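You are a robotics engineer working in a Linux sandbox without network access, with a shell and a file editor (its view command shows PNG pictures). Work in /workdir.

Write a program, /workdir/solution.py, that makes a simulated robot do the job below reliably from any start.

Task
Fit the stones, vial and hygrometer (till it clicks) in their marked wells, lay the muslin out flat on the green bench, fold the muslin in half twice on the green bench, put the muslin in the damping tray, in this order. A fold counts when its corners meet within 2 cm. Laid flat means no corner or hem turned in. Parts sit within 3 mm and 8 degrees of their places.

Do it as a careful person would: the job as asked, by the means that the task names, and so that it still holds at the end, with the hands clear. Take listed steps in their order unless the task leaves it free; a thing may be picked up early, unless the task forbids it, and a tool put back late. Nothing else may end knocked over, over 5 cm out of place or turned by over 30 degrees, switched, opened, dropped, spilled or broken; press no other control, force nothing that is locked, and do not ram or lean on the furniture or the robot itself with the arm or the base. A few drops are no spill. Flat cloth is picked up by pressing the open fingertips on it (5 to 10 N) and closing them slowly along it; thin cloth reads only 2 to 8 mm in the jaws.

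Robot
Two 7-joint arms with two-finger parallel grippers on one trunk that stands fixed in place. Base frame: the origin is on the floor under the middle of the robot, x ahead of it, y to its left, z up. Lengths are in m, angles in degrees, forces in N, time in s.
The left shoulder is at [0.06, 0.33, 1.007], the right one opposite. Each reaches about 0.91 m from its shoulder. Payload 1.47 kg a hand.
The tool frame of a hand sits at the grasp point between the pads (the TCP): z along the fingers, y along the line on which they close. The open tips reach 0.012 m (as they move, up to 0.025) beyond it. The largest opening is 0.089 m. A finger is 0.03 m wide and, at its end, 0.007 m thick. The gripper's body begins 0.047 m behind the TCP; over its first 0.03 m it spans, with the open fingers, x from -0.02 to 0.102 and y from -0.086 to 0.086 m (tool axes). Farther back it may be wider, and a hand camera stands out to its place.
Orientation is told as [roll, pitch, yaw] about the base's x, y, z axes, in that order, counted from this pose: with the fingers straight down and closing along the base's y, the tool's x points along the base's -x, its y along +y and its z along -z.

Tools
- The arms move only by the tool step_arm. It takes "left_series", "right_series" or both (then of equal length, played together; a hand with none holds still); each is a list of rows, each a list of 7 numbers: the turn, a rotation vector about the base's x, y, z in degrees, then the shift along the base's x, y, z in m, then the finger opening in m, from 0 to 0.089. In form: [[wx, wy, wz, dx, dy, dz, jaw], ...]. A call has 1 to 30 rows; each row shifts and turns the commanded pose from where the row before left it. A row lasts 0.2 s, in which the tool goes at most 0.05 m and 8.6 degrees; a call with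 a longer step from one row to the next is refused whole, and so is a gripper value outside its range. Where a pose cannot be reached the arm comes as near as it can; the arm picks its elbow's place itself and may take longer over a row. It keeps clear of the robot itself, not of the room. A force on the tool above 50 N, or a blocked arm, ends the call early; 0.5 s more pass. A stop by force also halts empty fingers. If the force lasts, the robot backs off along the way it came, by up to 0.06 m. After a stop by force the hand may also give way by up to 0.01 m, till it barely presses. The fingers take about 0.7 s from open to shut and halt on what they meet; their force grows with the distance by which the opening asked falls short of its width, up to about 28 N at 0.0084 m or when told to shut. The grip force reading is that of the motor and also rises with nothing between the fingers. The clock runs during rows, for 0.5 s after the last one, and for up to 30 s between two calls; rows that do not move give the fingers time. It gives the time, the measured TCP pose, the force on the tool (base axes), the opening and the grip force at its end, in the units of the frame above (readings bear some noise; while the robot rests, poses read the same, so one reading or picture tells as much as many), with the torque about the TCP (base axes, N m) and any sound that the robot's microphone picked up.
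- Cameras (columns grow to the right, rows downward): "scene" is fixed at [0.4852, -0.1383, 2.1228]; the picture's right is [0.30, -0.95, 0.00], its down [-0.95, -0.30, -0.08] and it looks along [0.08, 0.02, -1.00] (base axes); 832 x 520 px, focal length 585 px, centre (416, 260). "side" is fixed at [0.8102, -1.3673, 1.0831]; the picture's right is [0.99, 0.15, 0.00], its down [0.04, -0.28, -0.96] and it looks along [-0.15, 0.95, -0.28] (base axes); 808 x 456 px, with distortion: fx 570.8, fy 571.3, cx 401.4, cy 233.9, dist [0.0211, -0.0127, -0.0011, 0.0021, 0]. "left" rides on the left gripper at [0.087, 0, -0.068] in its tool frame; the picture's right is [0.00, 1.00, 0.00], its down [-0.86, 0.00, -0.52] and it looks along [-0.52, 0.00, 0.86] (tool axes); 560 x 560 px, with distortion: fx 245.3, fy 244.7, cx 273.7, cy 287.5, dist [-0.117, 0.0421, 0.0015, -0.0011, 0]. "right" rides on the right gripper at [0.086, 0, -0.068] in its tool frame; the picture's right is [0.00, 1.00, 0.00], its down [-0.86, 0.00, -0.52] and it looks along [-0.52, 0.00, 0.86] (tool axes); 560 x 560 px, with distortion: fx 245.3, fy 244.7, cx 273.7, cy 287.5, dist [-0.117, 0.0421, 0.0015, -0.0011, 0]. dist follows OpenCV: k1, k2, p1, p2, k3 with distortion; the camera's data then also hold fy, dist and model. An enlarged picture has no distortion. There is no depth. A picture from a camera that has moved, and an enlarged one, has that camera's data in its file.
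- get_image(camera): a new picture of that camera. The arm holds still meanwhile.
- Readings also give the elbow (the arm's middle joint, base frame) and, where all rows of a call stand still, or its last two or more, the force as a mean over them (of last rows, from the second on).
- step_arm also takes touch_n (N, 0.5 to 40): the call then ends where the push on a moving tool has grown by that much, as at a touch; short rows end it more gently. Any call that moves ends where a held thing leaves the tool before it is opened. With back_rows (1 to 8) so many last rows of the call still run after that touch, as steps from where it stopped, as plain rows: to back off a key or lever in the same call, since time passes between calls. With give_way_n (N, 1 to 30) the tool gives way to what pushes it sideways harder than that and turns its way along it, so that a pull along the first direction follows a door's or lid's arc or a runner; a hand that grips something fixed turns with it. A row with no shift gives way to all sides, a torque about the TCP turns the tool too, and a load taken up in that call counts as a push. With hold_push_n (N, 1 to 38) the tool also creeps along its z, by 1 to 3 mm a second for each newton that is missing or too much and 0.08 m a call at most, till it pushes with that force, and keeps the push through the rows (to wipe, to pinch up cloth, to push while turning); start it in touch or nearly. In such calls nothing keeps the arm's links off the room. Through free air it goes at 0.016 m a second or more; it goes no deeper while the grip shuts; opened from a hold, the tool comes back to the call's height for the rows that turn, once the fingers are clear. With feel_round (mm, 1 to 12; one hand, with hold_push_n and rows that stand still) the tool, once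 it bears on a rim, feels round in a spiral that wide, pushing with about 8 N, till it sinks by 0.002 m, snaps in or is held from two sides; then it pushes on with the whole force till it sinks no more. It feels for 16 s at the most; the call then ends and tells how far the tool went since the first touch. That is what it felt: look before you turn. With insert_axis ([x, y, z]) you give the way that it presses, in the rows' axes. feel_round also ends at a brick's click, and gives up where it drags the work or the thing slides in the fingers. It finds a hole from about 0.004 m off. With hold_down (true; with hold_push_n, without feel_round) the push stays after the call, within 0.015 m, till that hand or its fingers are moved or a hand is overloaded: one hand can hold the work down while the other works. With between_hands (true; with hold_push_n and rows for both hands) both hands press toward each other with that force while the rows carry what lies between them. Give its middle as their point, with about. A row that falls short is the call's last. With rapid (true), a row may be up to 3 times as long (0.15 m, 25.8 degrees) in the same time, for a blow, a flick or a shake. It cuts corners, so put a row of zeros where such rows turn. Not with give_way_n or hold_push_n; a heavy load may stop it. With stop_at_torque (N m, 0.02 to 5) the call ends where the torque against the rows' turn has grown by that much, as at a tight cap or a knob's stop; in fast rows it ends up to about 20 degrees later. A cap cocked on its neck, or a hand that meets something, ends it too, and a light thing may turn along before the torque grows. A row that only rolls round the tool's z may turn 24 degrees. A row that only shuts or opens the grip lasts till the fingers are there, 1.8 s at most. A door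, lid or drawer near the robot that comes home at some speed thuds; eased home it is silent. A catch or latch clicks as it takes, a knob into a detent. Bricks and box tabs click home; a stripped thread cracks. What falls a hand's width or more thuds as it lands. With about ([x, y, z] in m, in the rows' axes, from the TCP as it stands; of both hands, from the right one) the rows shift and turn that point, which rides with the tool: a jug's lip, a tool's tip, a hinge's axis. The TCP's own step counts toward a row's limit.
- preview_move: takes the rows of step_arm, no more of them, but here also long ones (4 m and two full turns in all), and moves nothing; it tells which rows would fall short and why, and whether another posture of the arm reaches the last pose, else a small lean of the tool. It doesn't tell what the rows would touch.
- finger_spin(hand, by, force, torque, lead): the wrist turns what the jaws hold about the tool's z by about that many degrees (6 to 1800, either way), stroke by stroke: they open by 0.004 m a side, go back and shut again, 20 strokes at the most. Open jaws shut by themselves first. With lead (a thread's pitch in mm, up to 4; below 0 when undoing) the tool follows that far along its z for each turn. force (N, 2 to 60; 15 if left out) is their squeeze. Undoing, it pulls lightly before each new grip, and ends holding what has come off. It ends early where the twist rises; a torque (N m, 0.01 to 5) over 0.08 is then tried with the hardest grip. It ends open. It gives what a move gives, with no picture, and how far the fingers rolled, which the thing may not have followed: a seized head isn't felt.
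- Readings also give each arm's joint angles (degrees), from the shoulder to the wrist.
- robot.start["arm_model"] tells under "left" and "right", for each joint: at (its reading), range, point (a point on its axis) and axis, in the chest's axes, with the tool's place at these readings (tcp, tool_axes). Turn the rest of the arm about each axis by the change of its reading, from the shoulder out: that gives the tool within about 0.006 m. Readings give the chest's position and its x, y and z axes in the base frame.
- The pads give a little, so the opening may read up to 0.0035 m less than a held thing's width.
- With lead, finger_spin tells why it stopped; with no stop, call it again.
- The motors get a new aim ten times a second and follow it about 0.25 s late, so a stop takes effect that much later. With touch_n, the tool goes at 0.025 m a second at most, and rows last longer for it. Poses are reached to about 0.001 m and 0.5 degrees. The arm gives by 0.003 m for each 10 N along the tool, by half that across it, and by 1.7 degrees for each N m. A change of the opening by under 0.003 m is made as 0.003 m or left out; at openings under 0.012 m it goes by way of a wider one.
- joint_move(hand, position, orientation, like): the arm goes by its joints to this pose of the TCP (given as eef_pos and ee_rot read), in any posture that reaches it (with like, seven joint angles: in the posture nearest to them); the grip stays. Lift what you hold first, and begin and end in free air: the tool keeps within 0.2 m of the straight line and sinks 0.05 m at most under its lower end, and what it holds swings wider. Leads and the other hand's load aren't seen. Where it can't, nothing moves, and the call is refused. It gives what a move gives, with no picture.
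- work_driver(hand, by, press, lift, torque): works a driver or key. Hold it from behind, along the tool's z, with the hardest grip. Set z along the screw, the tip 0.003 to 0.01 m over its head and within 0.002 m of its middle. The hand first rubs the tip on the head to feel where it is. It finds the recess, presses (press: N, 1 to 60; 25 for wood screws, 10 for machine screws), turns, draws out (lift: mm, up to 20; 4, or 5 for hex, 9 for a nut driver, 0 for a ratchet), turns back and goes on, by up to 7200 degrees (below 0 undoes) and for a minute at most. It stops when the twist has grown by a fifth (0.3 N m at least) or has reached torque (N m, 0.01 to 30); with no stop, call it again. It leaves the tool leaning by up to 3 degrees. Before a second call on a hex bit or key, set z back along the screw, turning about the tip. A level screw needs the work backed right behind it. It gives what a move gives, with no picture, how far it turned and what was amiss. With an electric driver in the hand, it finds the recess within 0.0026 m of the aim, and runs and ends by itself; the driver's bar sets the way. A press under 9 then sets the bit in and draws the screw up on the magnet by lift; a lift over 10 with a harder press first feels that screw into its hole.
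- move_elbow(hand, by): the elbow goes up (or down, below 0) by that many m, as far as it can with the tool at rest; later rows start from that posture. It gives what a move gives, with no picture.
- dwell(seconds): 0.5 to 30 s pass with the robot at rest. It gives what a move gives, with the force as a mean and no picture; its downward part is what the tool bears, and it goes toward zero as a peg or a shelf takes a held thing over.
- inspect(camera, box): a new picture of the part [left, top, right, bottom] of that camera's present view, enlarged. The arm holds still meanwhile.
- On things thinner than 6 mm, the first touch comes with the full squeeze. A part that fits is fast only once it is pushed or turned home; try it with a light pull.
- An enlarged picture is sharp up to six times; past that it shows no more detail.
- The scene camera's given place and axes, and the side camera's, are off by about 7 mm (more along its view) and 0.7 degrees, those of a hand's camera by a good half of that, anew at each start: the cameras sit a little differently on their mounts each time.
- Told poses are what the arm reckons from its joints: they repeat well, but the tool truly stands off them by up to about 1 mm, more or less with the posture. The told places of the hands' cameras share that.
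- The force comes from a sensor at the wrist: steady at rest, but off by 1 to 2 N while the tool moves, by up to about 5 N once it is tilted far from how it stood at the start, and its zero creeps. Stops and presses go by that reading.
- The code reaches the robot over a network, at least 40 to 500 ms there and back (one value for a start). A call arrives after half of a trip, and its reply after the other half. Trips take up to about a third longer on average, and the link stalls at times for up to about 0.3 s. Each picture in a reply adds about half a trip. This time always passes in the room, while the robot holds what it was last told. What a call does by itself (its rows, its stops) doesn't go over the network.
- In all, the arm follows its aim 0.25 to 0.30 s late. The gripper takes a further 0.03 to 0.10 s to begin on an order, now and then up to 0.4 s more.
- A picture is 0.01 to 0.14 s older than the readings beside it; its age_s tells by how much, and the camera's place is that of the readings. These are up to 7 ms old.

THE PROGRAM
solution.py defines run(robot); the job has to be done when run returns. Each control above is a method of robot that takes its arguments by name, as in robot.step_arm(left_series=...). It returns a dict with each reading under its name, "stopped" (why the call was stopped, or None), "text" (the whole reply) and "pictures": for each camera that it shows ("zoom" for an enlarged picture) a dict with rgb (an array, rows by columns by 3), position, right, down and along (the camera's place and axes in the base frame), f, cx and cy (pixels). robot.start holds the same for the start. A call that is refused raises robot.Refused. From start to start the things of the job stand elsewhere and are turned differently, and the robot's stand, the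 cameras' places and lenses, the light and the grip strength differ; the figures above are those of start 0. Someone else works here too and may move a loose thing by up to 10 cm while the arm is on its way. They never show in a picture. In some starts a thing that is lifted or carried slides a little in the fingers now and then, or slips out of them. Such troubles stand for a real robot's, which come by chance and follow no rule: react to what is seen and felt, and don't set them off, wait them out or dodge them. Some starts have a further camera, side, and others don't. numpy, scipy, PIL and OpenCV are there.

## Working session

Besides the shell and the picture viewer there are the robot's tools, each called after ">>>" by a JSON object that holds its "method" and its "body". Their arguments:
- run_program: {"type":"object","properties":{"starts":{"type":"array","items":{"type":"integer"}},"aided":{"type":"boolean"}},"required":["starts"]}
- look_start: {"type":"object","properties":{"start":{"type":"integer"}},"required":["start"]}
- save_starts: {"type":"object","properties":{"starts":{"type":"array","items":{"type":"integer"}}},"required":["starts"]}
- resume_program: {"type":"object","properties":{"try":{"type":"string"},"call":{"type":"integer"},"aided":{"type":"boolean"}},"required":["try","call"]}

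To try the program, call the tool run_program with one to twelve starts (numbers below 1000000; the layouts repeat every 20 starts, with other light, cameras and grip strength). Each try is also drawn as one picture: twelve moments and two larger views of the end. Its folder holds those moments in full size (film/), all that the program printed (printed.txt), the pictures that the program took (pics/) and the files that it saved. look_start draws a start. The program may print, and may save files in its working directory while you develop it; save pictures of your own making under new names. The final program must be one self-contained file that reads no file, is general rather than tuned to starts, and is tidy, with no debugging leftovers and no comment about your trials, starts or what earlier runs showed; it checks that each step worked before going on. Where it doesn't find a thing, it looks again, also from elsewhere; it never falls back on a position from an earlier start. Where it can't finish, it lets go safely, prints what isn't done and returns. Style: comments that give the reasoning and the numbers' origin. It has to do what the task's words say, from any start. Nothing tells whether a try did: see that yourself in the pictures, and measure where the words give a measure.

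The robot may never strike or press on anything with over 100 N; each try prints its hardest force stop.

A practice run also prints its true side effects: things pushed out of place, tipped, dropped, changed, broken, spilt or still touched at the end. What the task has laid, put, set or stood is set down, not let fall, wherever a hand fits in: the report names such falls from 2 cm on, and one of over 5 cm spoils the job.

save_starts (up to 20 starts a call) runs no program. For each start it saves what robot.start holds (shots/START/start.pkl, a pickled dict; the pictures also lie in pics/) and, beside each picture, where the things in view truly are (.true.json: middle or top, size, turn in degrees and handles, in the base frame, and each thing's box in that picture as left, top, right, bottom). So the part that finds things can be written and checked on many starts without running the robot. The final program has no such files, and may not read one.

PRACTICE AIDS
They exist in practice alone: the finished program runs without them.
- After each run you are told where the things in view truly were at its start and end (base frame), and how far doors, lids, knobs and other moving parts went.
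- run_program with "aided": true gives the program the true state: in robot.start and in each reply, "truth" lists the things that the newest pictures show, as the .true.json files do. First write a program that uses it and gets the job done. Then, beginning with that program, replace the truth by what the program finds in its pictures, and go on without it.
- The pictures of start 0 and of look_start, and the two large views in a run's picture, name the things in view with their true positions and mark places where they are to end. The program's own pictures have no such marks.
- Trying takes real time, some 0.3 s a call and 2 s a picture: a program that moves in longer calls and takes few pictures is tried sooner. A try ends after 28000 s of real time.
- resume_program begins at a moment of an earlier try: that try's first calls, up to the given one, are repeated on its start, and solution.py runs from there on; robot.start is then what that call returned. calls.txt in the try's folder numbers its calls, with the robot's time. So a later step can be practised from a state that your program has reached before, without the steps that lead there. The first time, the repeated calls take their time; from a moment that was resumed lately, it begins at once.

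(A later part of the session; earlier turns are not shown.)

```bash
cd /workdir && for d in runs/036_start3*; do echo "== $d"; grep -E "^layout|^LOOK|excess|inside|LOST|STOP|Stopped" $d/log.txt | cut -c1-190 | sed 's/ size / s/; s/ gaps / g/; s/, /,/g' | cut -c1-150; done | head -330
```

```text
== runs/036_start312
layout 12 deep 0
LOOK 1  t199 a0.18 0.18 s[137,141,233,203] g[10,60,4,46] dent 22 true [71,97,99,154,173,240]
LOOK 2 one t227 a0.39 0.38 s[220,222,360,228] g[35,15,65,3] dent 28 true [87,111,160,193,255,320]
LOOK 3 rough< t263 a0.60 0.58 s[346,193,259,347] g[30,23,35,5] dent 31 true [88,213,276,281,296,362]
LOOK 4 rough< t298 a0.56 0.53 s[294,190,187,385] g[0,19,45,10] dent 32 true [139,205,216,247,332,353]
LOOK 5 hem> t332 a0.86 0.84 s[305,298,365,311] g[22,4,11,5] dent 19 true [250,271,309,350,392,435]
LOOK 6 flip< t365 a0.72 0.7 s[248,241,338,355] g[2,9,5,11] dent 3 true [153,167,287,347,351,364]
LOOK 7 hem> t401 a1.00 0.98 s[331,331,353,356] g[3,7,0,3] dent 3 true [331,336,345,349,477,486]
LOOK 8 fold1 t442 a0.51 0.5 s[166,168,361,353] g[1,3,0,1] dent 2 true [4,5,345,347,350,352]
   excess [[1.0,8.0],[3.0,0.0]]
LOOK 9 fold2 t505 a0.27 0.26 s[168,176,181,187] g[1,9,7,7] dent 1 true [8,8,10,14,17,21]
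   excess [[2.0,4.0],[11.0,10.0]]
LOOK 10 tray t543 a0.24 0.26 s[170,159,171,178] g[5,4,5,7] dent 2 true [5,9,10,12,15,22]
   inside 0.002
   excess [[5.0,-6.0],[-7.0,2.0]]
== runs/036_start313
layout 13 deep 1
LOOK 1  t248 a0.16 0.16 s[116,108,270,143] g[44,24,20,10] dent 25 true [78,101,102,159,162,237]
LOOK 2 one t277 a0.27 0.25 s[163,181,204,189] g[39,16,35,4] dent 21 true [62,100,130,132,155,206]
LOOK 3 one t307 a0.40 0.38 s[185,327,467,188] g[21,12,182,4] dent 55 true [112,135,143,228,245,312]
LOOK 4 rough< t344 a0.50 0.49 s[137,369,360,178] g[4,7,85,3] dent 53 true [112,149,250,280,281,372]
LOOK 5 rough> t382 a0.56 0.54 s[328,219,422,132] g[27,69,0,0] dent 54 true [119,217,285,306,322,329]
LOOK 6  t410 a0.57 0.54 s[319,228,429,132] g[35,67,0,0] dent 55 true [119,218,282,305,322,329]
LOOK 7  t437 a0.56 0.54 s[294,255,423,132] g[54,51,0,0] dent 54 true [119,219,280,305,321,324]
LOOK 8 quart< t479 a0.87 0.83 s[296,303,353,333] g[8,22,16,11] dent 14 true [270,299,300,331,409,437]
LOOK 9 flip> t514 a0.64 0.61 s[284,225,329,267] g[26,10,0,18] dent 27 true [158,165,275,318,320,355]
LOOK 10 hem< t555 a0.94 0.91 s[323,333,336,334] g[4,4,10,7] dent 9 true [319,320,326,328,451,463]
LOOK 11 ironfl t572 a1.01 0.98 s[332,333,353,353] g[5,3,1,5] dent 4 true [326,332,345,348,477,479]
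LOOK 12 fold1 t614 a0.52 0.5 s[177,182,337,338] g[5,1,7,0] dent 3 true [1,7,331,331,332,332]
   excess [[0.0,6.0],[5.0,7.0]]
LOOK 13 fold2 t674 a0.27 0.27 s[171,178,176,190] g[2,4,13,2] dent 2 true [3,11,12,13,14,22]
   excess [[5.0,-0.0],[12.0,13.0]]
LOOK 14 tray t711 a0.25 0.26 s[165,173,167,186] g[6,5,14,4] dent 2 true [3,11,12,13,15,21]
   inside -0.004
   excess [[-1.0,-10.0],[8.0,10.0]]
== runs/036_start314
layout 14 deep 0
LOOK 1  t233 a0.20 0.2 s[140,173,243,204] g[8,77,11,41] dent 29 true [69,75,86,143,156,211]
LOOK 2 one t263 a0.33 0.32 s[161,220,485,201] g[7,35,92,0] dent 28 true [47,107,211,255,287,333]
LOOK 3 rough> t299 a0.54 0.51 s[139,384,406,145] g[0,0,1,111] dent 77 true [82,193,272,307,329,393]
LOOK 4 rough< t334 a0.90 0.88 s[317,326,323,349] g[9,10,46,13] dent 30 true [279,290,297,307,389,438]
LOOK 5 flip> t370 a0.73 0.7 s[270,262,339,307] g[8,19,0,15] dent 7 true [175,182,271,329,344,352]
LOOK 6 hem< t410 a1.00 0.98 s[337,333,352,351] g[8,9,7,3] dent 5 true [323,328,344,346,473,475]
LOOK 7 ironfr t424 a1.00 0.99 s[336,333,352,352] g[8,5,7,3] dent 5 true [328,329,344,348,475,479]
LOOK 8 ironnr t440 a1.01 0.99 s[334,335,351,356] g[3,5,7,5] dent 5 true [329,329,347,349,479,479]
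LOOK 9 fold1 t483 a0.52 0.52 s[179,181,341,334] g[3,3,5,2] dent 4 true [2,5,329,331,333,335]
   excess [[3.0,10.0],[5.0,3.0]]
LOOK 10 fold2 t554 a0.27 0.26 s[173,172,179,181] g[1,4,3,3] dent 1 true [4,5,6,12,14,17]
   excess [[8.0,3.0],[6.0,4.0]]
LOOK 11 tray t599 a0.24 0.26 s[164,170,166,178] g[4,3,2,2] dent 2 true [4,5,6,8,9,11]
   inside 0.001
   excess [[-2.0,-10.0],[4.0,1.0]]
== runs/036_start315
layout 15 deep 1
LOOK 1  t236 a0.18 0.18 s[118,154,237,163] g[48,3,17,0] dent 26 true [79,97,101,167,177,253]
LOOK 2 one t268 a0.38 0.37 s[179,232,404,139] g[0,31,76,0] dent 40 true [66,92,185,205,222,227]
LOOK 3 rough> t306 a0.64 0.61 s[178,367,440,173] g[2,0,0,90] dent 73 true [171,208,216,257,345,406]
LOOK 4 hem< t343 a1.00 0.98 s[332,335,356,346] g[2,5,4,1] dent 5 true [326,329,341,354,477,479]
LOOK 5 fold1 t384 a0.50 0.5 s[167,165,354,353] g[0,6,4,0] dent 4 true [2,11,345,347,351,353]
   excess [[2.0,1.0],[-0.0,0.0]]
LOOK 6 fold2 t451 a0.27 0.27 s[168,184,182,179] g[2,6,13,1] dent 3 true [4,9,11,13,17,21]
   excess [[3.0,6.0],[18.0,3.0]]
LOOK 7 tray t492 a0.25 0.26 s[157,182,175,176] g[6,7,13,10] dent 3 true [3,4,5,21,23,25]
   inside -0.004
LOOK 8  t493 a0.25 0.26 s[157,182,175,177] g[5,7,13,10] dent 3 true [3,4,5,21,23,25]
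LOOK 9 one t522 a0.13 0.12 s[153,85,176,99] g[0,32,19,0] dent 23 true [19,21,25,34,46,55]
LOOK 10 one t553 a0.28 0.27 s[142,170,325,161] g[3,25,52,4] dent 42 true [60,63,106,147,152,195]
LOOK 11  t578 a0.27 0.26 s[139,171,319,163] g[3,29,53,4] dent 42 true [60,68,105,148,152,195]
LOOK 12 rough> t616 a0.26 0.25 s[151,124,310,165] g[2,33,35,0] dent 36 true [47,50,164,175,193,211]
LOOK 13 rough> t660 a0.35 0.34 s[204,171,379,155] g[0,42,42,20] dent 34 true [44,139,195,207,239,246]
   STOP 670.7 stopped in row 6 (left hand): the held thing left the tool; the commanded pose is now the measured one
LOOK 14  t684 a0.36 0.35 s[208,184,391,158] g[0,39,56,19] dent 33 true [46,132,198,211,240,245]
LOOK 15 rough< t732 a0.32 0.31 s[240,103,209,224] g[21,39,8,0] dent 55 true [50,131,138,160,192,207]
LOOK 16 one t759 a0.40 0.39 s[237,162,208,356] g[51,0,3,38] dent 31 true [81,109,161,170,193,301]
LOOK 17 rough> t795 a0.36 0.35 s[296,143,109,407] g[115,0,0,0] dent 46 true [44,123,144,173,239,279]
LOOK 18 rough< t836 a0.51 0.5 s[231,246,243,288] g[55,6,8,0] dent 30 true [94,179,228,229,269,272]
LOOK 19 rough> t870 a0.50 0.49 s[360,162,114,411] g[111,0,0,0] dent 73 true [132,151,252,265,325,332]
LOOK 20 rough< t916 a0.78 0.76 s[286,269,353,323] g[33,16,26,11] dent 15 true [188,241,276,312,314,405]
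LOOK 21 hem< t951 a0.78 0.75 s[271,277,347,331] g[26,12,28,7] dent 9 true [195,202,302,315,331,397]
LOOK 22 hem> t988 a0.84 0.82 s[273,301,338,354] g[29,13,11,11] dent 10 true [206,261,296,318,333,428]
LOOK 23 flip< t1023 a0.70 0.67 s[222,252,351,344] g[7,7,9,11] dent 7 true [161,188,282,345,349,371]
LOOK 24 hem> t1058 a0.98 0.95 s[325,335,348,352] g[7,8,0,22] dent 3 true [311,318,321,346,448,467]
LOOK 25 ironnl t1074 a0.99 0.96 s[326,333,350,351] g[9,8,0,15] dent 3 true [315,319,327,345,454,468]
LOOK 26 ironnl t1089 a0.99 0.96 s[328,332,349,350] g[9,7,1,13] dent 3 true [314,320,329,343,453,470]
LOOK 27 ironnr t1106 a0.98 0.95 s[324,331,350,351] g[0,7,1,13] dent 2 true [314,326,336,344,449,485]
LOOK 28 flip< t1139 a0.72 0.69 s[250,249,331,351] g[17,1,16,12] dent 11 true [153,174,307,315,329,395]
LOOK 29 hem> t1174 a0.96 0.93 s[330,323,348,340] g[2,7,4,5] dent 5 true [307,326,332,338,441,478]
LOOK 30 hem< t1210 a0.99 0.96 s[326,336,355,344] g[1,6,11,2] dent 3 true [311,320,323,356,456,470]
LOOK 31 ironfl t1226 a0.99 0.96 s[327,334,356,342] g[1,6,6,3] dent 3 true [311,323,324,356,459,470]
LOOK 32 fold1 t1268 a0.51 0.5 s[168,167,360,353] g[1,6,4,0] dent 2 true [2,32,332,334,354,356]
   excess [[3.0,7.0],[1.0,-0.0]]
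LOOK 33 fold2 t1337 a0.26 0.26 s[166,174,180,176] g[1,3,4,2] dent 1 true [4,5,7,44,48,50]
   excess [[0.0,4.0],[9.0,-0.0]]
LOOK 34 tray t1375 a0.24 0.25 s[159,173,173,175] g[11,2,10,14] dent 2 true [1,3,4,10,13,14]
   inside -0.006
Stopped: the muslin would not lie flat. Not done: lay the muslin out flat; fold it twice; put it in the tray.
== runs/036_start316
layout 16 deep 0
LOOK 1  t203 a0.18 0.18 s[109,163,164,190] g[23,11,40,9] dent 24 true [70,88,108,144,165,221]
LOOK 2 one t230 a0.31 0.29 s[156,150,264,297] g[5,44,13,37] dent 23 true [76,97,147,153,197,216]
LOOK 3 rough> t263 a0.35 0.34 s[244,181,147,494] g[4,113,41,0] dent 35 true [99,124,201,244,272,286]
LOOK 4 rough> t300 a0.49 0.46 s[365,140,145,388] g[104,0,2,0] dent 73 true [137,154,224,225,284,288]
LOOK 5 rough< t339 a0.74 0.71 s[356,235,302,320] g[30,39,26,2] dent 37 true [173,175,276,291,321,378]
LOOK 6 quart> t377 a0.94 0.92 s[340,323,337,337] g[2,3,33,6] dent 16 true [290,296,316,338,395,476]
LOOK 7 ironfl t393 a0.95 0.93 s[338,324,340,342] g[2,3,32,7] dent 13 true [294,296,316,339,397,477]
LOOK 8 hem< t430 a0.96 0.94 s[330,339,329,347] g[0,1,33,9] dent 15 true [293,299,327,333,409,473]
LOOK 9 ironfl t446 a0.97 0.95 s[331,339,333,348] g[0,1,34,9] dent 14 true [294,299,332,333,409,477]
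LOOK 10 ironnl t463 a0.97 0.95 s[333,334,340,346] g[0,1,35,5] dent 16 true [294,301,331,338,409,479]
LOOK 11 flip> t495 a0.75 0.72 s[272,271,340,317] g[5,20,2,35] dent 16 true [141,199,290,297,306,367]
   STOP 508.9 stopped in row 1 (right hand): the held thing left the tool; the commanded pose is now the measured one
LOOK 12  t521 a0.73 0.7 s[266,265,338,318] g[8,21,3,34] dent 11 true [144,191,288,294,301,366]
LOOK 13 hem< t555 a1.00 0.98 s[335,330,354,356] g[0,7,5,31] dent 5 true [295,309,331,349,421,483]
LOOK 14 ironnl t570 a1.01 0.98 s[330,332,356,355] g[1,7,5,0] dent 4 true [331,331,349,351,480,483]
LOOK 15 fold1 t616 a0.51 0.5 s[176,180,340,335] g[0,7,4,1] dent 3 true [2,6,329,331,335,337]
   excess [[-0.0,9.0],[3.0,4.0]]
LOOK 16 fold2 t690 a0.27 0.27 s[173,181,179,179] g[1,7,5,4] dent 1 true [5,9,11,14,17,21]
   excess [[7.0,3.0],[15.0,2.0]]
LOOK 17 tray t730 a0.25 0.26 s[160,176,180,174] g[12,4,7,5] dent 1 true [1,9,11,12,17,18]
   inside 0.012
   excess [[-6.0,4.0],[11.0,-3.0]]
== runs/036_start317
layout 17 deep 1
LOOK 1  t236 a0.21 0.2 s[162,159,151,242] g[12,6,68,17] dent 26 true [69,75,88,140,151,224]
LOOK 2 one t263 a0.37 0.36 s[175,197,391,259] g[54,26,34,0] dent 32 true [119,163,163,222,226,367]
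LOOK 3 rough< t305 a0.43 0.41 s[291,177,147,507] g[109,3,0,0] dent 36 true [73,158,202,214,267,352]
LOOK 4  t329 a0.44 0.44 s[294,188,154,534] g[132,12,0,0] dent 34 true [77,183,222,243,296,417]
LOOK 5 rough< t368 a0.40 0.39 s[213,212,132,475] g[48,0,0,7] dent 44 true [109,160,227,266,309,428]
LOOK 6 rough> t399 a0.78 0.76 s[290,306,426,213] g[57,39,0,0] dent 54 true [178,310,317,329,349,439]
LOOK 7 quart> t439 a0.96 0.93 s[320,339,355,337] g[4,9,14,12] dent 13 true [296,319,323,348,428,480]
LOOK 8 ironfl t455 a0.98 0.95 s[327,334,352,344] g[4,7,11,8] dent 10 true [321,323,324,348,451,480]
LOOK 9 ironfl t470 a0.98 0.95 s[327,335,351,346] g[3,7,11,8] dent 10 true [322,323,326,348,453,480]
LOOK 10 ironnl t486 a0.98 0.95 s[326,334,352,343] g[4,7,11,2] dent 10 true [322,328,328,348,453,485]
LOOK 11 hem< t520 a0.97 0.94 s[329,336,332,354] g[0,4,17,4] dent 13 true [326,329,333,337,462,475]
LOOK 12 ironfl t536 a0.97 0.94 s[328,337,332,352] g[0,4,16,4] dent 11 true [326,329,332,337,461,475]
LOOK 13 flip> t566 a0.77 0.74 s[283,264,338,319] g[8,17,0,10] dent 6 true [190,207,288,332,348,386]
LOOK 14 hem< t601 a0.99 0.96 s[323,340,350,350] g[21,4,4,5] dent 8 true [303,336,339,348,464,474]
LOOK 15 ironnr t616 a0.97 0.95 s[317,342,342,350] g[13,4,6,4] dent 12 true [303,335,340,342,466,467]
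LOOK 16 ironnr t631 a0.97 0.94 s[319,341,345,347] g[15,5,6,3] dent 12 true [304,334,339,346,467,468]
LOOK 17 hem> t668 a0.95 0.92 s[334,312,352,338] g[5,6,1,8] dent 5 true [294,327,329,347,458,459]
LOOK 18 flip< t702 a0.74 0.71 s[263,288,325,312] g[0,18,8,23] dent 11 true [158,200,300,322,340,375]
LOOK 19 hem> t737 a0.98 0.95 s[330,335,350,339] g[7,12,0,7] dent 3 true [323,329,330,332,459,470]
LOOK 20 ironfr t753 a0.98 0.95 s[330,335,351,339] g[6,11,0,7] dent 4 true [324,329,332,340,467,470]
LOOK 21 hem< t787 a0.95 0.92 s[335,332,331,339] g[4,14,3,1] dent 6 true [312,316,329,333,450,462]
LOOK 22 ironfr t800 a0.96 0.93 s[340,330,339,331] g[4,9,2,1] dent 6 true [319,329,333,339,462,471]
LOOK 23 ironfr t814 a0.96 0.92 s[339,330,331,339] g[4,8,2,2] dent 6 true [318,329,333,340,462,471]
LOOK 24 quart> t854 a0.98 0.94 s[334,328,356,338] g[4,5,10,6] dent 10 true [297,320,332,347,444,470]
LOOK 25 ironfl t871 a0.97 0.94 s[331,328,340,354] g[5,5,17,5] dent 10 true [289,316,332,346,439,466]
LOOK 26 hem< t907 a0.96 0.92 s[321,334,356,330] g[9,8,11,0] dent 6 true [293,318,327,341,437,465]
LOOK 27 ironfl t923 a0.96 0.92 s[321,334,356,330] g[10,8,9,0] dent 7 true [293,318,329,342,440,465]
LOOK 28 ironnr t938 a0.96 0.92 s[321,335,332,355] g[10,7,9,0] dent 8 true [293,317,329,342,440,465]
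Stopped: the muslin would not lie flat. Not done: lay the muslin out flat; fold it twice; put it in the tray.
== runs/036_start318
layout 18 deep 0
LOOK 1  t356 a0.18 0.17 s[109,101,163,254] g[8,0,18,36] dent 30 true [83,86,112,144,175,250]
LOOK 2 one t391 a0.40 0.38 s[192,223,461,177] g[13,56,75,4] dent 34 true [47,103,139,213,257,340]
LOOK 3 rough> t432 a0.49 0.48 s[158,310,349,131] g[0,0,1,58] dent 85 true [130,217,234,271,330,403]
LOOK 4 rough< t476 a0.76 0.74 s[310,256,380,267] g[21,20,0,2] dent 18 true [197,269,275,340,344,407]
LOOK 5 quart> t528 a0.97 0.95 s[329,328,357,340] g[19,10,10,4] dent 10 true [303,317,327,333,425,478]
LOOK 6 ironnr t548 a0.99 0.97 s[330,330,351,348] g[2,5,9,3] dent 3 true [320,326,333,352,464,477]
LOOK 7 ironfl t568 a0.99 0.96 s[329,330,349,349] g[2,6,11,4] dent 4 true [322,326,327,352,461,477]
LOOK 8 hem< t611 a0.95 0.92 s[326,321,333,358] g[0,10,12,10] dent 6 true [298,313,326,335,433,466]
LOOK 9 ironfl t632 a0.98 0.97 s[328,332,339,358] g[0,7,11,12] dent 4 true [315,319,331,337,446,474]
LOOK 10 ironnl t652 a0.97 0.95 s[327,322,342,355] g[0,9,7,6] dent 3 true [315,322,332,338,452,471]
LOOK 11 ironfr t672 a0.97 0.96 s[328,325,342,351] g[0,1,7,6] dent 3 true [315,323,336,343,459,472]
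LOOK 12 hem> t719 a0.99 0.99 s[329,326,352,354] g[1,6,10,4] dent 3 true [316,336,337,345,463,479]
LOOK 13 ironfl t739 a0.99 0.98 s[328,327,352,351] g[1,5,12,5] dent 4 true [318,331,336,345,461,479]
LOOK 14 hem< t783 a1.01 0.99 s[330,336,355,351] g[2,4,10,2] dent 2 true [325,331,335,357,469,485]
LOOK 15 ironfl t803 a1.00 0.98 s[329,332,350,356] g[2,4,13,3] dent 3 true [323,330,331,355,463,483]
LOOK 16 flip> t844 a0.75 0.73 s[251,250,357,343] g[4,6,0,10] dent 3 true [159,175,313,346,365,372]
LOOK 17 hem< t888 a1.01 0.99 s[335,336,355,353] g[3,6,3,33] dent 7 true [320,321,333,356,453,486]
LOOK 18 ironnl t908 a1.00 0.99 s[336,335,353,352] g[3,5,3,29] dent 3 true [315,321,333,354,448,486]
LOOK 19 ironnl t928 a1.01 1.0 s[335,331,351,357] g[3,6,3,4] dent 2 true [326,333,341,356,474,485]
LOOK 20 fold1 t973 a0.52 0.51 s[171,169,360,355] g[1,5,0,2] dent 1 true [1,13,349,349,353,353]
   excess [[6.0,7.0],[4.0,2.0]]
LOOK 21 fold2 t1042 a0.27 0.27 s[171,178,180,191] g[2,1,20,2] dent 3 true [6,8,11,31,39,41]
   excess [[5.0,4.0],[13.0,14.0]]
LOOK 22 tray t1092 a0.27 0.28 s[190,162,176,189] g[10,4,25,8] dent 4 true [5,11,12,31,40,42]
   inside -0.005
LOOK 23  t1094 a0.27 0.28 s[190,162,177,189] g[11,4,25,8] dent 5 true [5,11,12,31,40,42]
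LOOK 24 one t1128 a0.32 0.32 s[140,218,151,375] g[44,0,0,78] dent 45 true [59,65,138,175,201,232]
LOOK 25 rough> t1174 a0.43 0.41 s[170,146,337,312] g[1,7,14,20] dent 13 true [66,94,244,246,270,292]
LOOK 26 rough< t1219 a0.71 0.69 s[368,247,274,342] g[37,16,54,2] dent 43 true [115,253,281,323,324,404]
LOOK 27 quart> t1265 a0.94 0.92 s[314,339,333,350] g[25,13,3,9] dent 9 true [302,303,328,335,416,477]
LOOK 28 ironnr t1286 a0.91 0.9 s[302,335,318,359] g[20,8,7,6] dent 15 true [258,295,325,343,391,464]
LOOK 29 flip< t1331 a0.77 0.74 s[278,274,319,335] g[6,15,6,6] dent 8 true [188,210,262,322,347,357]
LOOK 30 hem> t1378 a0.98 0.96 s[326,334,351,344] g[7,10,0,9] dent 4 true [323,327,336,345,462,480]
LOOK 31 ironfr t1397 a0.98 0.96 s[332,329,348,348] g[7,5,1,9] dent 4 true [324,326,341,346,467,479]
Stopped: the muslin would not lie flat. Not done: lay the muslin out flat; fold it twice; put it in the tray.
== runs/036_start319
layout 19 deep 1
LOOK 1  t192 a0.16 0.16 s[92,129,199,130] g[15,39,13,3] dent 48 true [83,95,125,135,145,217]
LOOK 2 one t219 a0.20 0.18 s[135,175,231,164] g[40,17,67,11] dent 25 true [46,66,90,101,102,115]
LOOK 3 one t248 a0.45 0.43 s[220,265,161,492] g[74,22,12,92] dent 49 true [31,118,141,210,235,336]
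LOOK 4 rough> t285 a0.34 0.32 s[177,316,552,122] g[0,0,156,7] dent 45 true [75,154,227,239,266,385]
LOOK 5 rough< t328 a0.45 0.43 s[167,290,314,244] g[0,20,77,0] dent 46 true [60,82,110,268,314,320]
LOOK 6 rough> t363 a0.96 0.94 s[335,317,338,359] g[11,6,4,14] dent 8 true [305,316,325,347,449,464]
LOOK 7 ironnl t379 a0.97 0.94 s[335,322,339,355] g[13,6,6,9] dent 7 true [310,316,322,350,451,466]
LOOK 8 ironnr t394 a0.95 0.93 s[329,325,331,349] g[0,5,6,8] dent 6 true [315,321,324,343,460,462]
LOOK 9 ironnl t410 a0.96 0.94 s[331,325,332,352] g[0,5,6,9] dent 6 true [315,320,326,344,460,463]
LOOK 10 flip< t442 a0.75 0.72 s[278,253,322,336] g[15,5,3,1] dent 5 true [169,206,272,333,345,363]
LOOK 11 hem> t479 a1.00 0.98 s[334,334,348,354] g[3,3,0,3] dent 3 true [328,330,348,353,477,485]
LOOK 12 fold1 t518 a0.51 0.49 s[177,178,339,336] g[1,2,1,0] dent 1 true [4,9,330,331,332,333]
   excess [[1.0,8.0],[1.0,5.0]]
LOOK 13 fold2 t588 a0.26 0.26 s[172,171,179,182] g[1,3,3,2] dent 1 true [5,8,9,14,15,17]
   excess [[6.0,2.0],[6.0,6.0]]
LOOK 14 tray t625 a0.25 0.26 s[162,173,170,183] g[4,4,10,9] dent 2 true [2,7,7,9,12,14]
   inside -0.009
LOOK 15  t626 a0.25 0.26 s[162,173,170,183] g[4,4,10,10] dent 3 true [2,7,7,9,12,14]
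LOOK 16 one t657 a0.26 0.24 s[167,166,205,193] g[18,4,34,12] dent 16 true [16,35,44,50,77,91]
LOOK 17 one t686 a0.42 0.4 s[184,274,467,137] g[0,10,97,11] dent 52 true [37,200,219,222,249,310]
LOOK 18 rough> t728 a0.43 0.4 s[151,302,336,150] g[65,2,2,4] dent 52 true [47,162,189,199,241,257]
LOOK 19 rough> t767 a0.39 0.38 s[128,309,325,152] g[75,0,4,3] dent 46 true [47,151,190,197,230,233]
LOOK 20 rough> t809 a0.38 0.36 s[246,199,197,295] g[8,26,0,45] dent 21 true [54,100,135,155,196,209]
LOOK 21 one t842 a0.49 0.48 s[187,225,184,454] g[38,30,1,19] dent 56 true [160,207,225,305,314,447]
LOOK 22 rough> t877 a0.76 0.72 s[266,242,338,358] g[23,0,5,14] dent 13 true [216,247,277,305,326,439]
LOOK 23 hem< t913 a0.98 0.96 s[337,326,351,348] g[9,1,29,0] dent 8 true [302,306,318,336,411,478]
LOOK 24 ironfl t930 a0.99 0.96 s[337,325,351,347] g[9,1,7,1] dent 8 true [318,318,332,337,443,478]
LOOK 25 ironnr t946 a1.00 0.97 s[334,329,351,352] g[6,0,8,0] dent 6 true [320,320,334,338,450,478]
LOOK 26 fold1 t993 a0.51 0.5 s[168,167,355,360] g[0,2,10,0] dent 2 true [27,35,314,333,338,358]
   excess [[3.0,2.0],[1.0,7.0]]
LOOK 27 fold2 t1055 a0.27 0.26 s[166,177,181,182] g[1,3,7,1] dent 4 true [14,18,24,36,46,54]
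   excess [[1.0,5.0],[12.0,6.0]]
LOOK 28 tray t1094 a0.25 0.26 s[158,179,169,185] g[5,4,10,7] dent 1 true [13,19,21,23,23,23]
   inside -0.008
LOOK 29  t1095 a0.25 0.26 s[159,179,170,186] g[5,4,11,8] dent 1 true [13,19,21,23,23,23]
LOOK 30 one t1126 a0.20 0.19 s[129,149,169,181] g[13,19,21,29] dent 12 true [10,50,51,95,113,113]
LOOK 31 one t1157 a0.53 0.51 s[202,281,281,230] g[12,22,45,31] dent 34 true [117,190,205,223,226,284]
LOOK 32 rough< t1196 a0.53 0.51 s[211,239,172,501] g[4,0,0,42] dent 45 true [97,229,264,318,323,470]
LOOK 33 rough> t1238 a0.83 0.8 s[287,323,391,293] g[43,16,20,16] dent 28 true [246,258,276,279,331,472]
LOOK 34 hem< t1274 a0.88 0.85 s[330,309,355,290] g[14,8,11,7] dent 16 true [277,299,303,332,387,466]
Stopped: the muslin would not lie flat. Not done: lay the muslin out flat; fold it twice; put it in the tray.
== runs/036_start320
layout 0 deep 0
LOOK 1  t201 a0.21 0.21 s[112,136,154,239] g[15,4,0,40] dent 30 true [78,94,101,164,169,246]
LOOK 2 one t226 a0.37 0.36 s[229,131,382,190] g[15,47,23,3] dent 36 true [51,117,218,247,270,292]
LOOK 3 rough> t260 a0.57 0.54 s[252,246,432,224] g[5,8,76,4] dent 33 true [17,187,286,295,301,317]
LOOK 4 hem< t298 a1.00 0.97 s[334,333,358,347] g[6,20,6,0] dent 17 true [322,322,331,351,457,480]
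LOOK 5 flip> t327 a0.75 0.72 s[254,258,358,338] g[14,2,12,10] dent 6 true [169,172,295,344,352,370]
LOOK 6 hem< t363 a1.03 0.99 s[342,335,361,352] g[3,6,1,5] dent 2 true [332,334,349,355,484,486]
LOOK 7 fold1 t408 a0.53 0.51 s[173,169,359,358] g[1,6,4,0] dent 2 true [1,4,353,353,357,357]
   excess [[7.0,6.0],[4.0,5.0]]
LOOK 8 fold2 t467 a0.27 0.26 s[170,176,182,183] g[1,5,4,3] dent 1 true [4,4,5,12,13,15]
   excess [[5.0,6.0],[10.0,6.0]]
LOOK 9 tray t507 a0.24 0.25 s[165,159,170,174] g[5,1,3,4] dent 1 true [2,3,5,6,7,8]
   inside 0.023
   excess [[-0.0,-6.0],[-7.0,-2.0]]
== runs/036_start321
layout 1 deep 1
LOOK 1  t214 a0.16 0.16 s[88,131,182,128] g[8,41,16,0] dent 41 true [97,100,111,115,132,184]
LOOK 2 one t244 a0.21 0.2 s[175,135,156,184] g[29,5,30,10] dent 16 true [22,64,75,85,102,105]
LOOK 3 one t276 a0.37 0.37 s[176,228,204,535] g[35,10,15,94] dent 36 true [40,204,224,254,256,447]
LOOK 4 rough> t316 a0.67 0.65 s[270,295,338,238] g[35,2,0,21] dent 28 true [229,253,273,306,332,412]
LOOK 5 rough< t349 a0.77 0.75 s[310,270,284,346] g[8,20,3,4] dent 11 true [196,250,297,324,354,385]
LOOK 6 hem> t387 a0.92 0.9 s[274,353,351,343] g[6,19,4,17] dent 17 true [255,319,321,330,428,434]
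LOOK 7 flip< t422 a0.64 0.63 s[243,265,309,291] g[0,8,25,7] dent 5 true [151,161,249,266,289,312]
LOOK 8 rough< t457 a0.48 0.47 s[246,211,139,488] g[57,0,0,0] dent 47 true [25,232,249,281,303,439]
LOOK 9 rough> t501 a0.36 0.36 s[168,181,392,173] g[13,0,2,28] dent 27 true [34,139,146,205,236,323]
LOOK 10 rough< t539 a0.37 0.36 s[158,229,385,153] g[0,0,17,78] dent 35 true [42,66,107,252,298,325]
LOOK 11 one t571 a0.31 0.3 s[218,179,299,221] g[76,16,58,6] dent 30 true [51,71,77,118,121,184]
LOOK 12 rough> t608 a0.43 0.43 s[241,197,392,146] g[48,7,4,39] dent 47 true [86,116,193,207,222,289]
LOOK 13 rough< t646 a0.76 0.73 s[250,300,328,331] g[19,25,12,34] dent 29 true [218,245,259,308,322,404]
LOOK 14 rough> t687 a0.55 0.53 s[239,237,177,462] g[3,44,32,10] dent 45 true [95,181,244,254,276,351]
LOOK 15 hem< t728 a0.93 0.9 s[290,341,344,357] g[4,16,11,31] dent 3 true [250,288,309,316,401,423]
LOOK 16 flip> t761 a0.69 0.66 s[231,234,342,353] g[15,11,4,12] dent 5 true [168,172,267,305,334,378]
LOOK 17 hem> t800 a0.63 0.62 s[217,230,330,336] g[12,15,6,10] dent 13 true [157,169,284,306,323,378]
LOOK 18 rough> t844 a0.53 0.51 s[389,118,175,365] g[0,0,2,104] dent 80 true [105,191,243,243,312,396]
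   STOP 864.8 stopped in row 1 (right hand): the held thing left the tool; the commanded pose is now the measured one
LOOK 19  t878 a0.49 0.48 s[224,221,451,165] g[2,38,26,13] dent 48 true [110,187,213,227,290,377]
LOOK 20 one t915 a0.35 0.34 s[145,235,450,233] g[36,29,94,5] dent 30 true [81,146,158,218,239,372]
LOOK 21 rough< t957 a0.37 0.36 s[183,151,210,419] g[65,21,0,0] dent 30 true [66,159,185,226,287,395]
LOOK 22 rough> t993 a0.33 0.32 s[169,119,336,268] g[53,5,40,0] dent 68 true [53,110,141,215,266,345]
LOOK 23  t1000 a0.33 0.32 s[165,121,333,273] g[50,5,41,0] dent 69 true [53,110,141,215,266,345]
LOOK 24 one t1036 a0.28 0.26 s[104,145,306,204] g[2,11,40,0] dent 80 true [28,103,121,151,178,240]
LOOK 25  t1046 a0.26 0.26 s[102,165,319,167] g[1,11,56,0] dent 78 true [28,103,121,151,178,240]
LOOK 26 rough< t1085 a0.26 0.26 s[138,108,233,334] g[45,7,31,0] dent 57 true [100,122,132,229,274,350]
   STOP 1105.1 stopped in row 1 (right hand): the held thing left the tool; the commanded pose is now the measured one
LOOK 27  t1120 a0.28 0.28 s[89,110,215,279] g[15,0,7,0] dent 69 true [106,137,141,227,277,363]
LOOK 28 one t1154 a0.31 0.29 s[142,137,340,216] g[20,35,18,16] dent 23 true [35,108,137,141,239,263]
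Stopped: the muslin would not lie flat. Not done: lay the muslin out flat; fold it twice; put it in the tray.
== runs/036_start322
layout 2 deep 0
LOOK 1  t224 a0.24 0.23 s[187,231,233,244] g[8,73,1,86] dent 29 true [53,61,130,180,181,231]
LOOK 2 one t254 a0.33 0.32 s[257,124,321,160] g[0,103,5,0] dent 70 true [23,57,77,183,239,259]
LOOK 3 rough> t290 a0.70 0.67 s[226,260,371,313] g[7,0,7,18] dent 8 true [141,165,296,337,351,375]
LOOK 4 hem< t330 a0.99 0.95 s[347,308,355,356] g[3,16,6,0] dent 10 true [275,329,344,355,436,485]
LOOK 5 ironfr t344 a0.99 0.95 s[346,309,354,356] g[2,15,6,0] dent 9 true [275,329,344,355,436,485]
LOOK 6 flip> t378 a0.76 0.74 s[254,257,354,345] g[4,5,8,9] dent 4 true [175,176,307,348,354,397]
LOOK 7 hem< t417 a1.02 1.0 s[335,338,354,353] g[1,5,4,2] dent 3 true [330,332,351,355,478,490]
LOOK 8 fold1 t458 a0.52 0.52 s[168,172,356,361] g[0,6,4,2] dent 2 true [4,5,352,355,357,360]
   excess [[2.0,3.0],[6.0,8.0]]
LOOK 9 fold2 t520 a0.27 0.27 s[167,175,180,195] g[2,4,10,6] dent 1 true [4,15,17,19,27,29]
   excess [[2.0,3.0],[10.0,19.0]]
LOOK 10 tray t560 a0.25 0.27 s[158,174,167,192] g[7,6,12,6] dent 2 true [7,12,13,19,23,30]
   inside 0.014
   excess [[-8.0,-9.0],[9.0,15.0]]
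== runs/036_start323
layout 3 deep 1
LOOK 1  t219 a0.16 0.15 s[81,139,244,144] g[19,47,13,4] dent 37 true [80,85,117,159,171,232]
LOOK 2 one t251 a0.20 0.19 s[150,140,254,118] g[6,47,26,0] dent 21 true [31,59,74,93,98,125]
LOOK 3 one t281 a0.34 0.33 s[173,182,176,435] g[66,5,0,58] dent 43 true [108,131,143,208,232,315]
LOOK 4 rough> t319 a0.37 0.35 s[206,184,377,90] g[0,3,0,0] dent 51 true [120,133,238,244,271,336]
LOOK 5 rough> t363 a0.44 0.43 s[310,115,162,341] g[69,1,0,0] dent 82 true [128,151,255,272,278,356]
LOOK 6 rough< t399 a0.64 0.62 s[288,258,164,443] g[8,0,58,43] dent 87 true [224,245,251,299,346,437]
LOOK 7 quart> t438 a0.96 0.93 s[305,347,352,346] g[16,3,1,16] dent 18 true [299,314,327,349,428,481]
LOOK 8 flip< t473 a0.75 0.72 s[251,256,335,359] g[1,18,8,3] dent 4 true [164,171,307,343,357,374]
LOOK 9 hem> t510 a1.00 0.96 s[331,332,354,350] g[2,25,0,5] dent 4 true [304,322,328,348,434,485]
LOOK 10 ironfr t526 a0.99 0.96 s[330,332,355,346] g[3,24,0,5] dent 5 true [307,318,328,349,433,486]
LOOK 11 hem< t563 a1.00 0.96 s[328,337,355,347] g[1,21,4,5] dent 4 true [309,324,329,355,443,486]
LOOK 12 ironfr t579 a1.00 0.96 s[331,336,357,346] g[2,18,2,5] dent 4 true [310,322,329,355,442,486]
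LOOK 13 ironfr t593 a1.01 0.97 s[336,334,349,355] g[0,18,0,5] dent 5 true [313,320,332,352,444,487]
LOOK 14 flip> t625 a0.67 0.65 s[216,237,357,339] g[4,2,7,7] dent 4 true [135,141,291,308,325,364]
LOOK 15 hem< t662 a0.91 0.87 s[301,305,353,353] g[0,10,14,0] dent 9 true [263,293,320,349,407,461]
LOOK 16 flip> t694 a0.67 0.64 s[216,232,355,342] g[8,9,1,8] dent 6 true [131,173,312,330,356,396]
LOOK 17 hem< t731 a1.02 0.97 s[338,337,358,348] g[3,20,5,1] dent 3 true [312,319,327,356,445,484]
LOOK 18 ironfr t746 a1.01 0.97 s[335,337,358,347] g[4,18,6,1] dent 4 true [309,320,327,355,442,483]
LOOK 19 flip> t780 a0.66 0.63 s[215,239,352,331] g[4,3,6,12] dent 5 true [145,147,294,303,324,376]
LOOK 20 hem< t817 a0.85 0.82 s[293,311,318,330] g[3,4,4,0] dent 12 true [273,294,300,336,411,439]
LOOK 21 flip> t850 a0.66 0.63 s[213,228,355,340] g[6,6,3,6] dent 10 true [129,155,295,324,355,379]
LOOK 22 hem< t887 a1.01 0.97 s[334,339,359,346] g[3,24,6,1] dent 7 true [310,311,329,355,438,482]
LOOK 23 ironfr t903 a1.01 0.97 s[333,336,351,353] g[0,20,4,1] dent 5 true [311,315,328,351,442,479]
LOOK 24 ironfr t918 a1.01 0.98 s[334,335,352,354] g[0,20,3,1] dent 4 true [310,317,328,352,444,479]
LOOK 25 flip> t951 a0.66 0.64 s[214,240,353,333] g[3,0,8,11] dent 4 true [145,146,296,308,320,370]
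LOOK 26 hem< t989 a0.90 0.88 s[294,310,359,344] g[15,9,3,0] dent 5 true [279,300,311,351,409,467]
LOOK 27 flip> t1022 a0.68 0.65 s[222,234,354,345] g[7,21,9,4] dent 14 true [166,167,308,336,354,400]
LOOK 28 hem< t1060 a1.00 0.96 s[338,332,357,342] g[2,21,4,1] dent 6 true [315,322,322,354,446,482]
Stopped: the muslin would not lie flat. Not done: lay the muslin out flat; fold it twice; put it in the tray.
```

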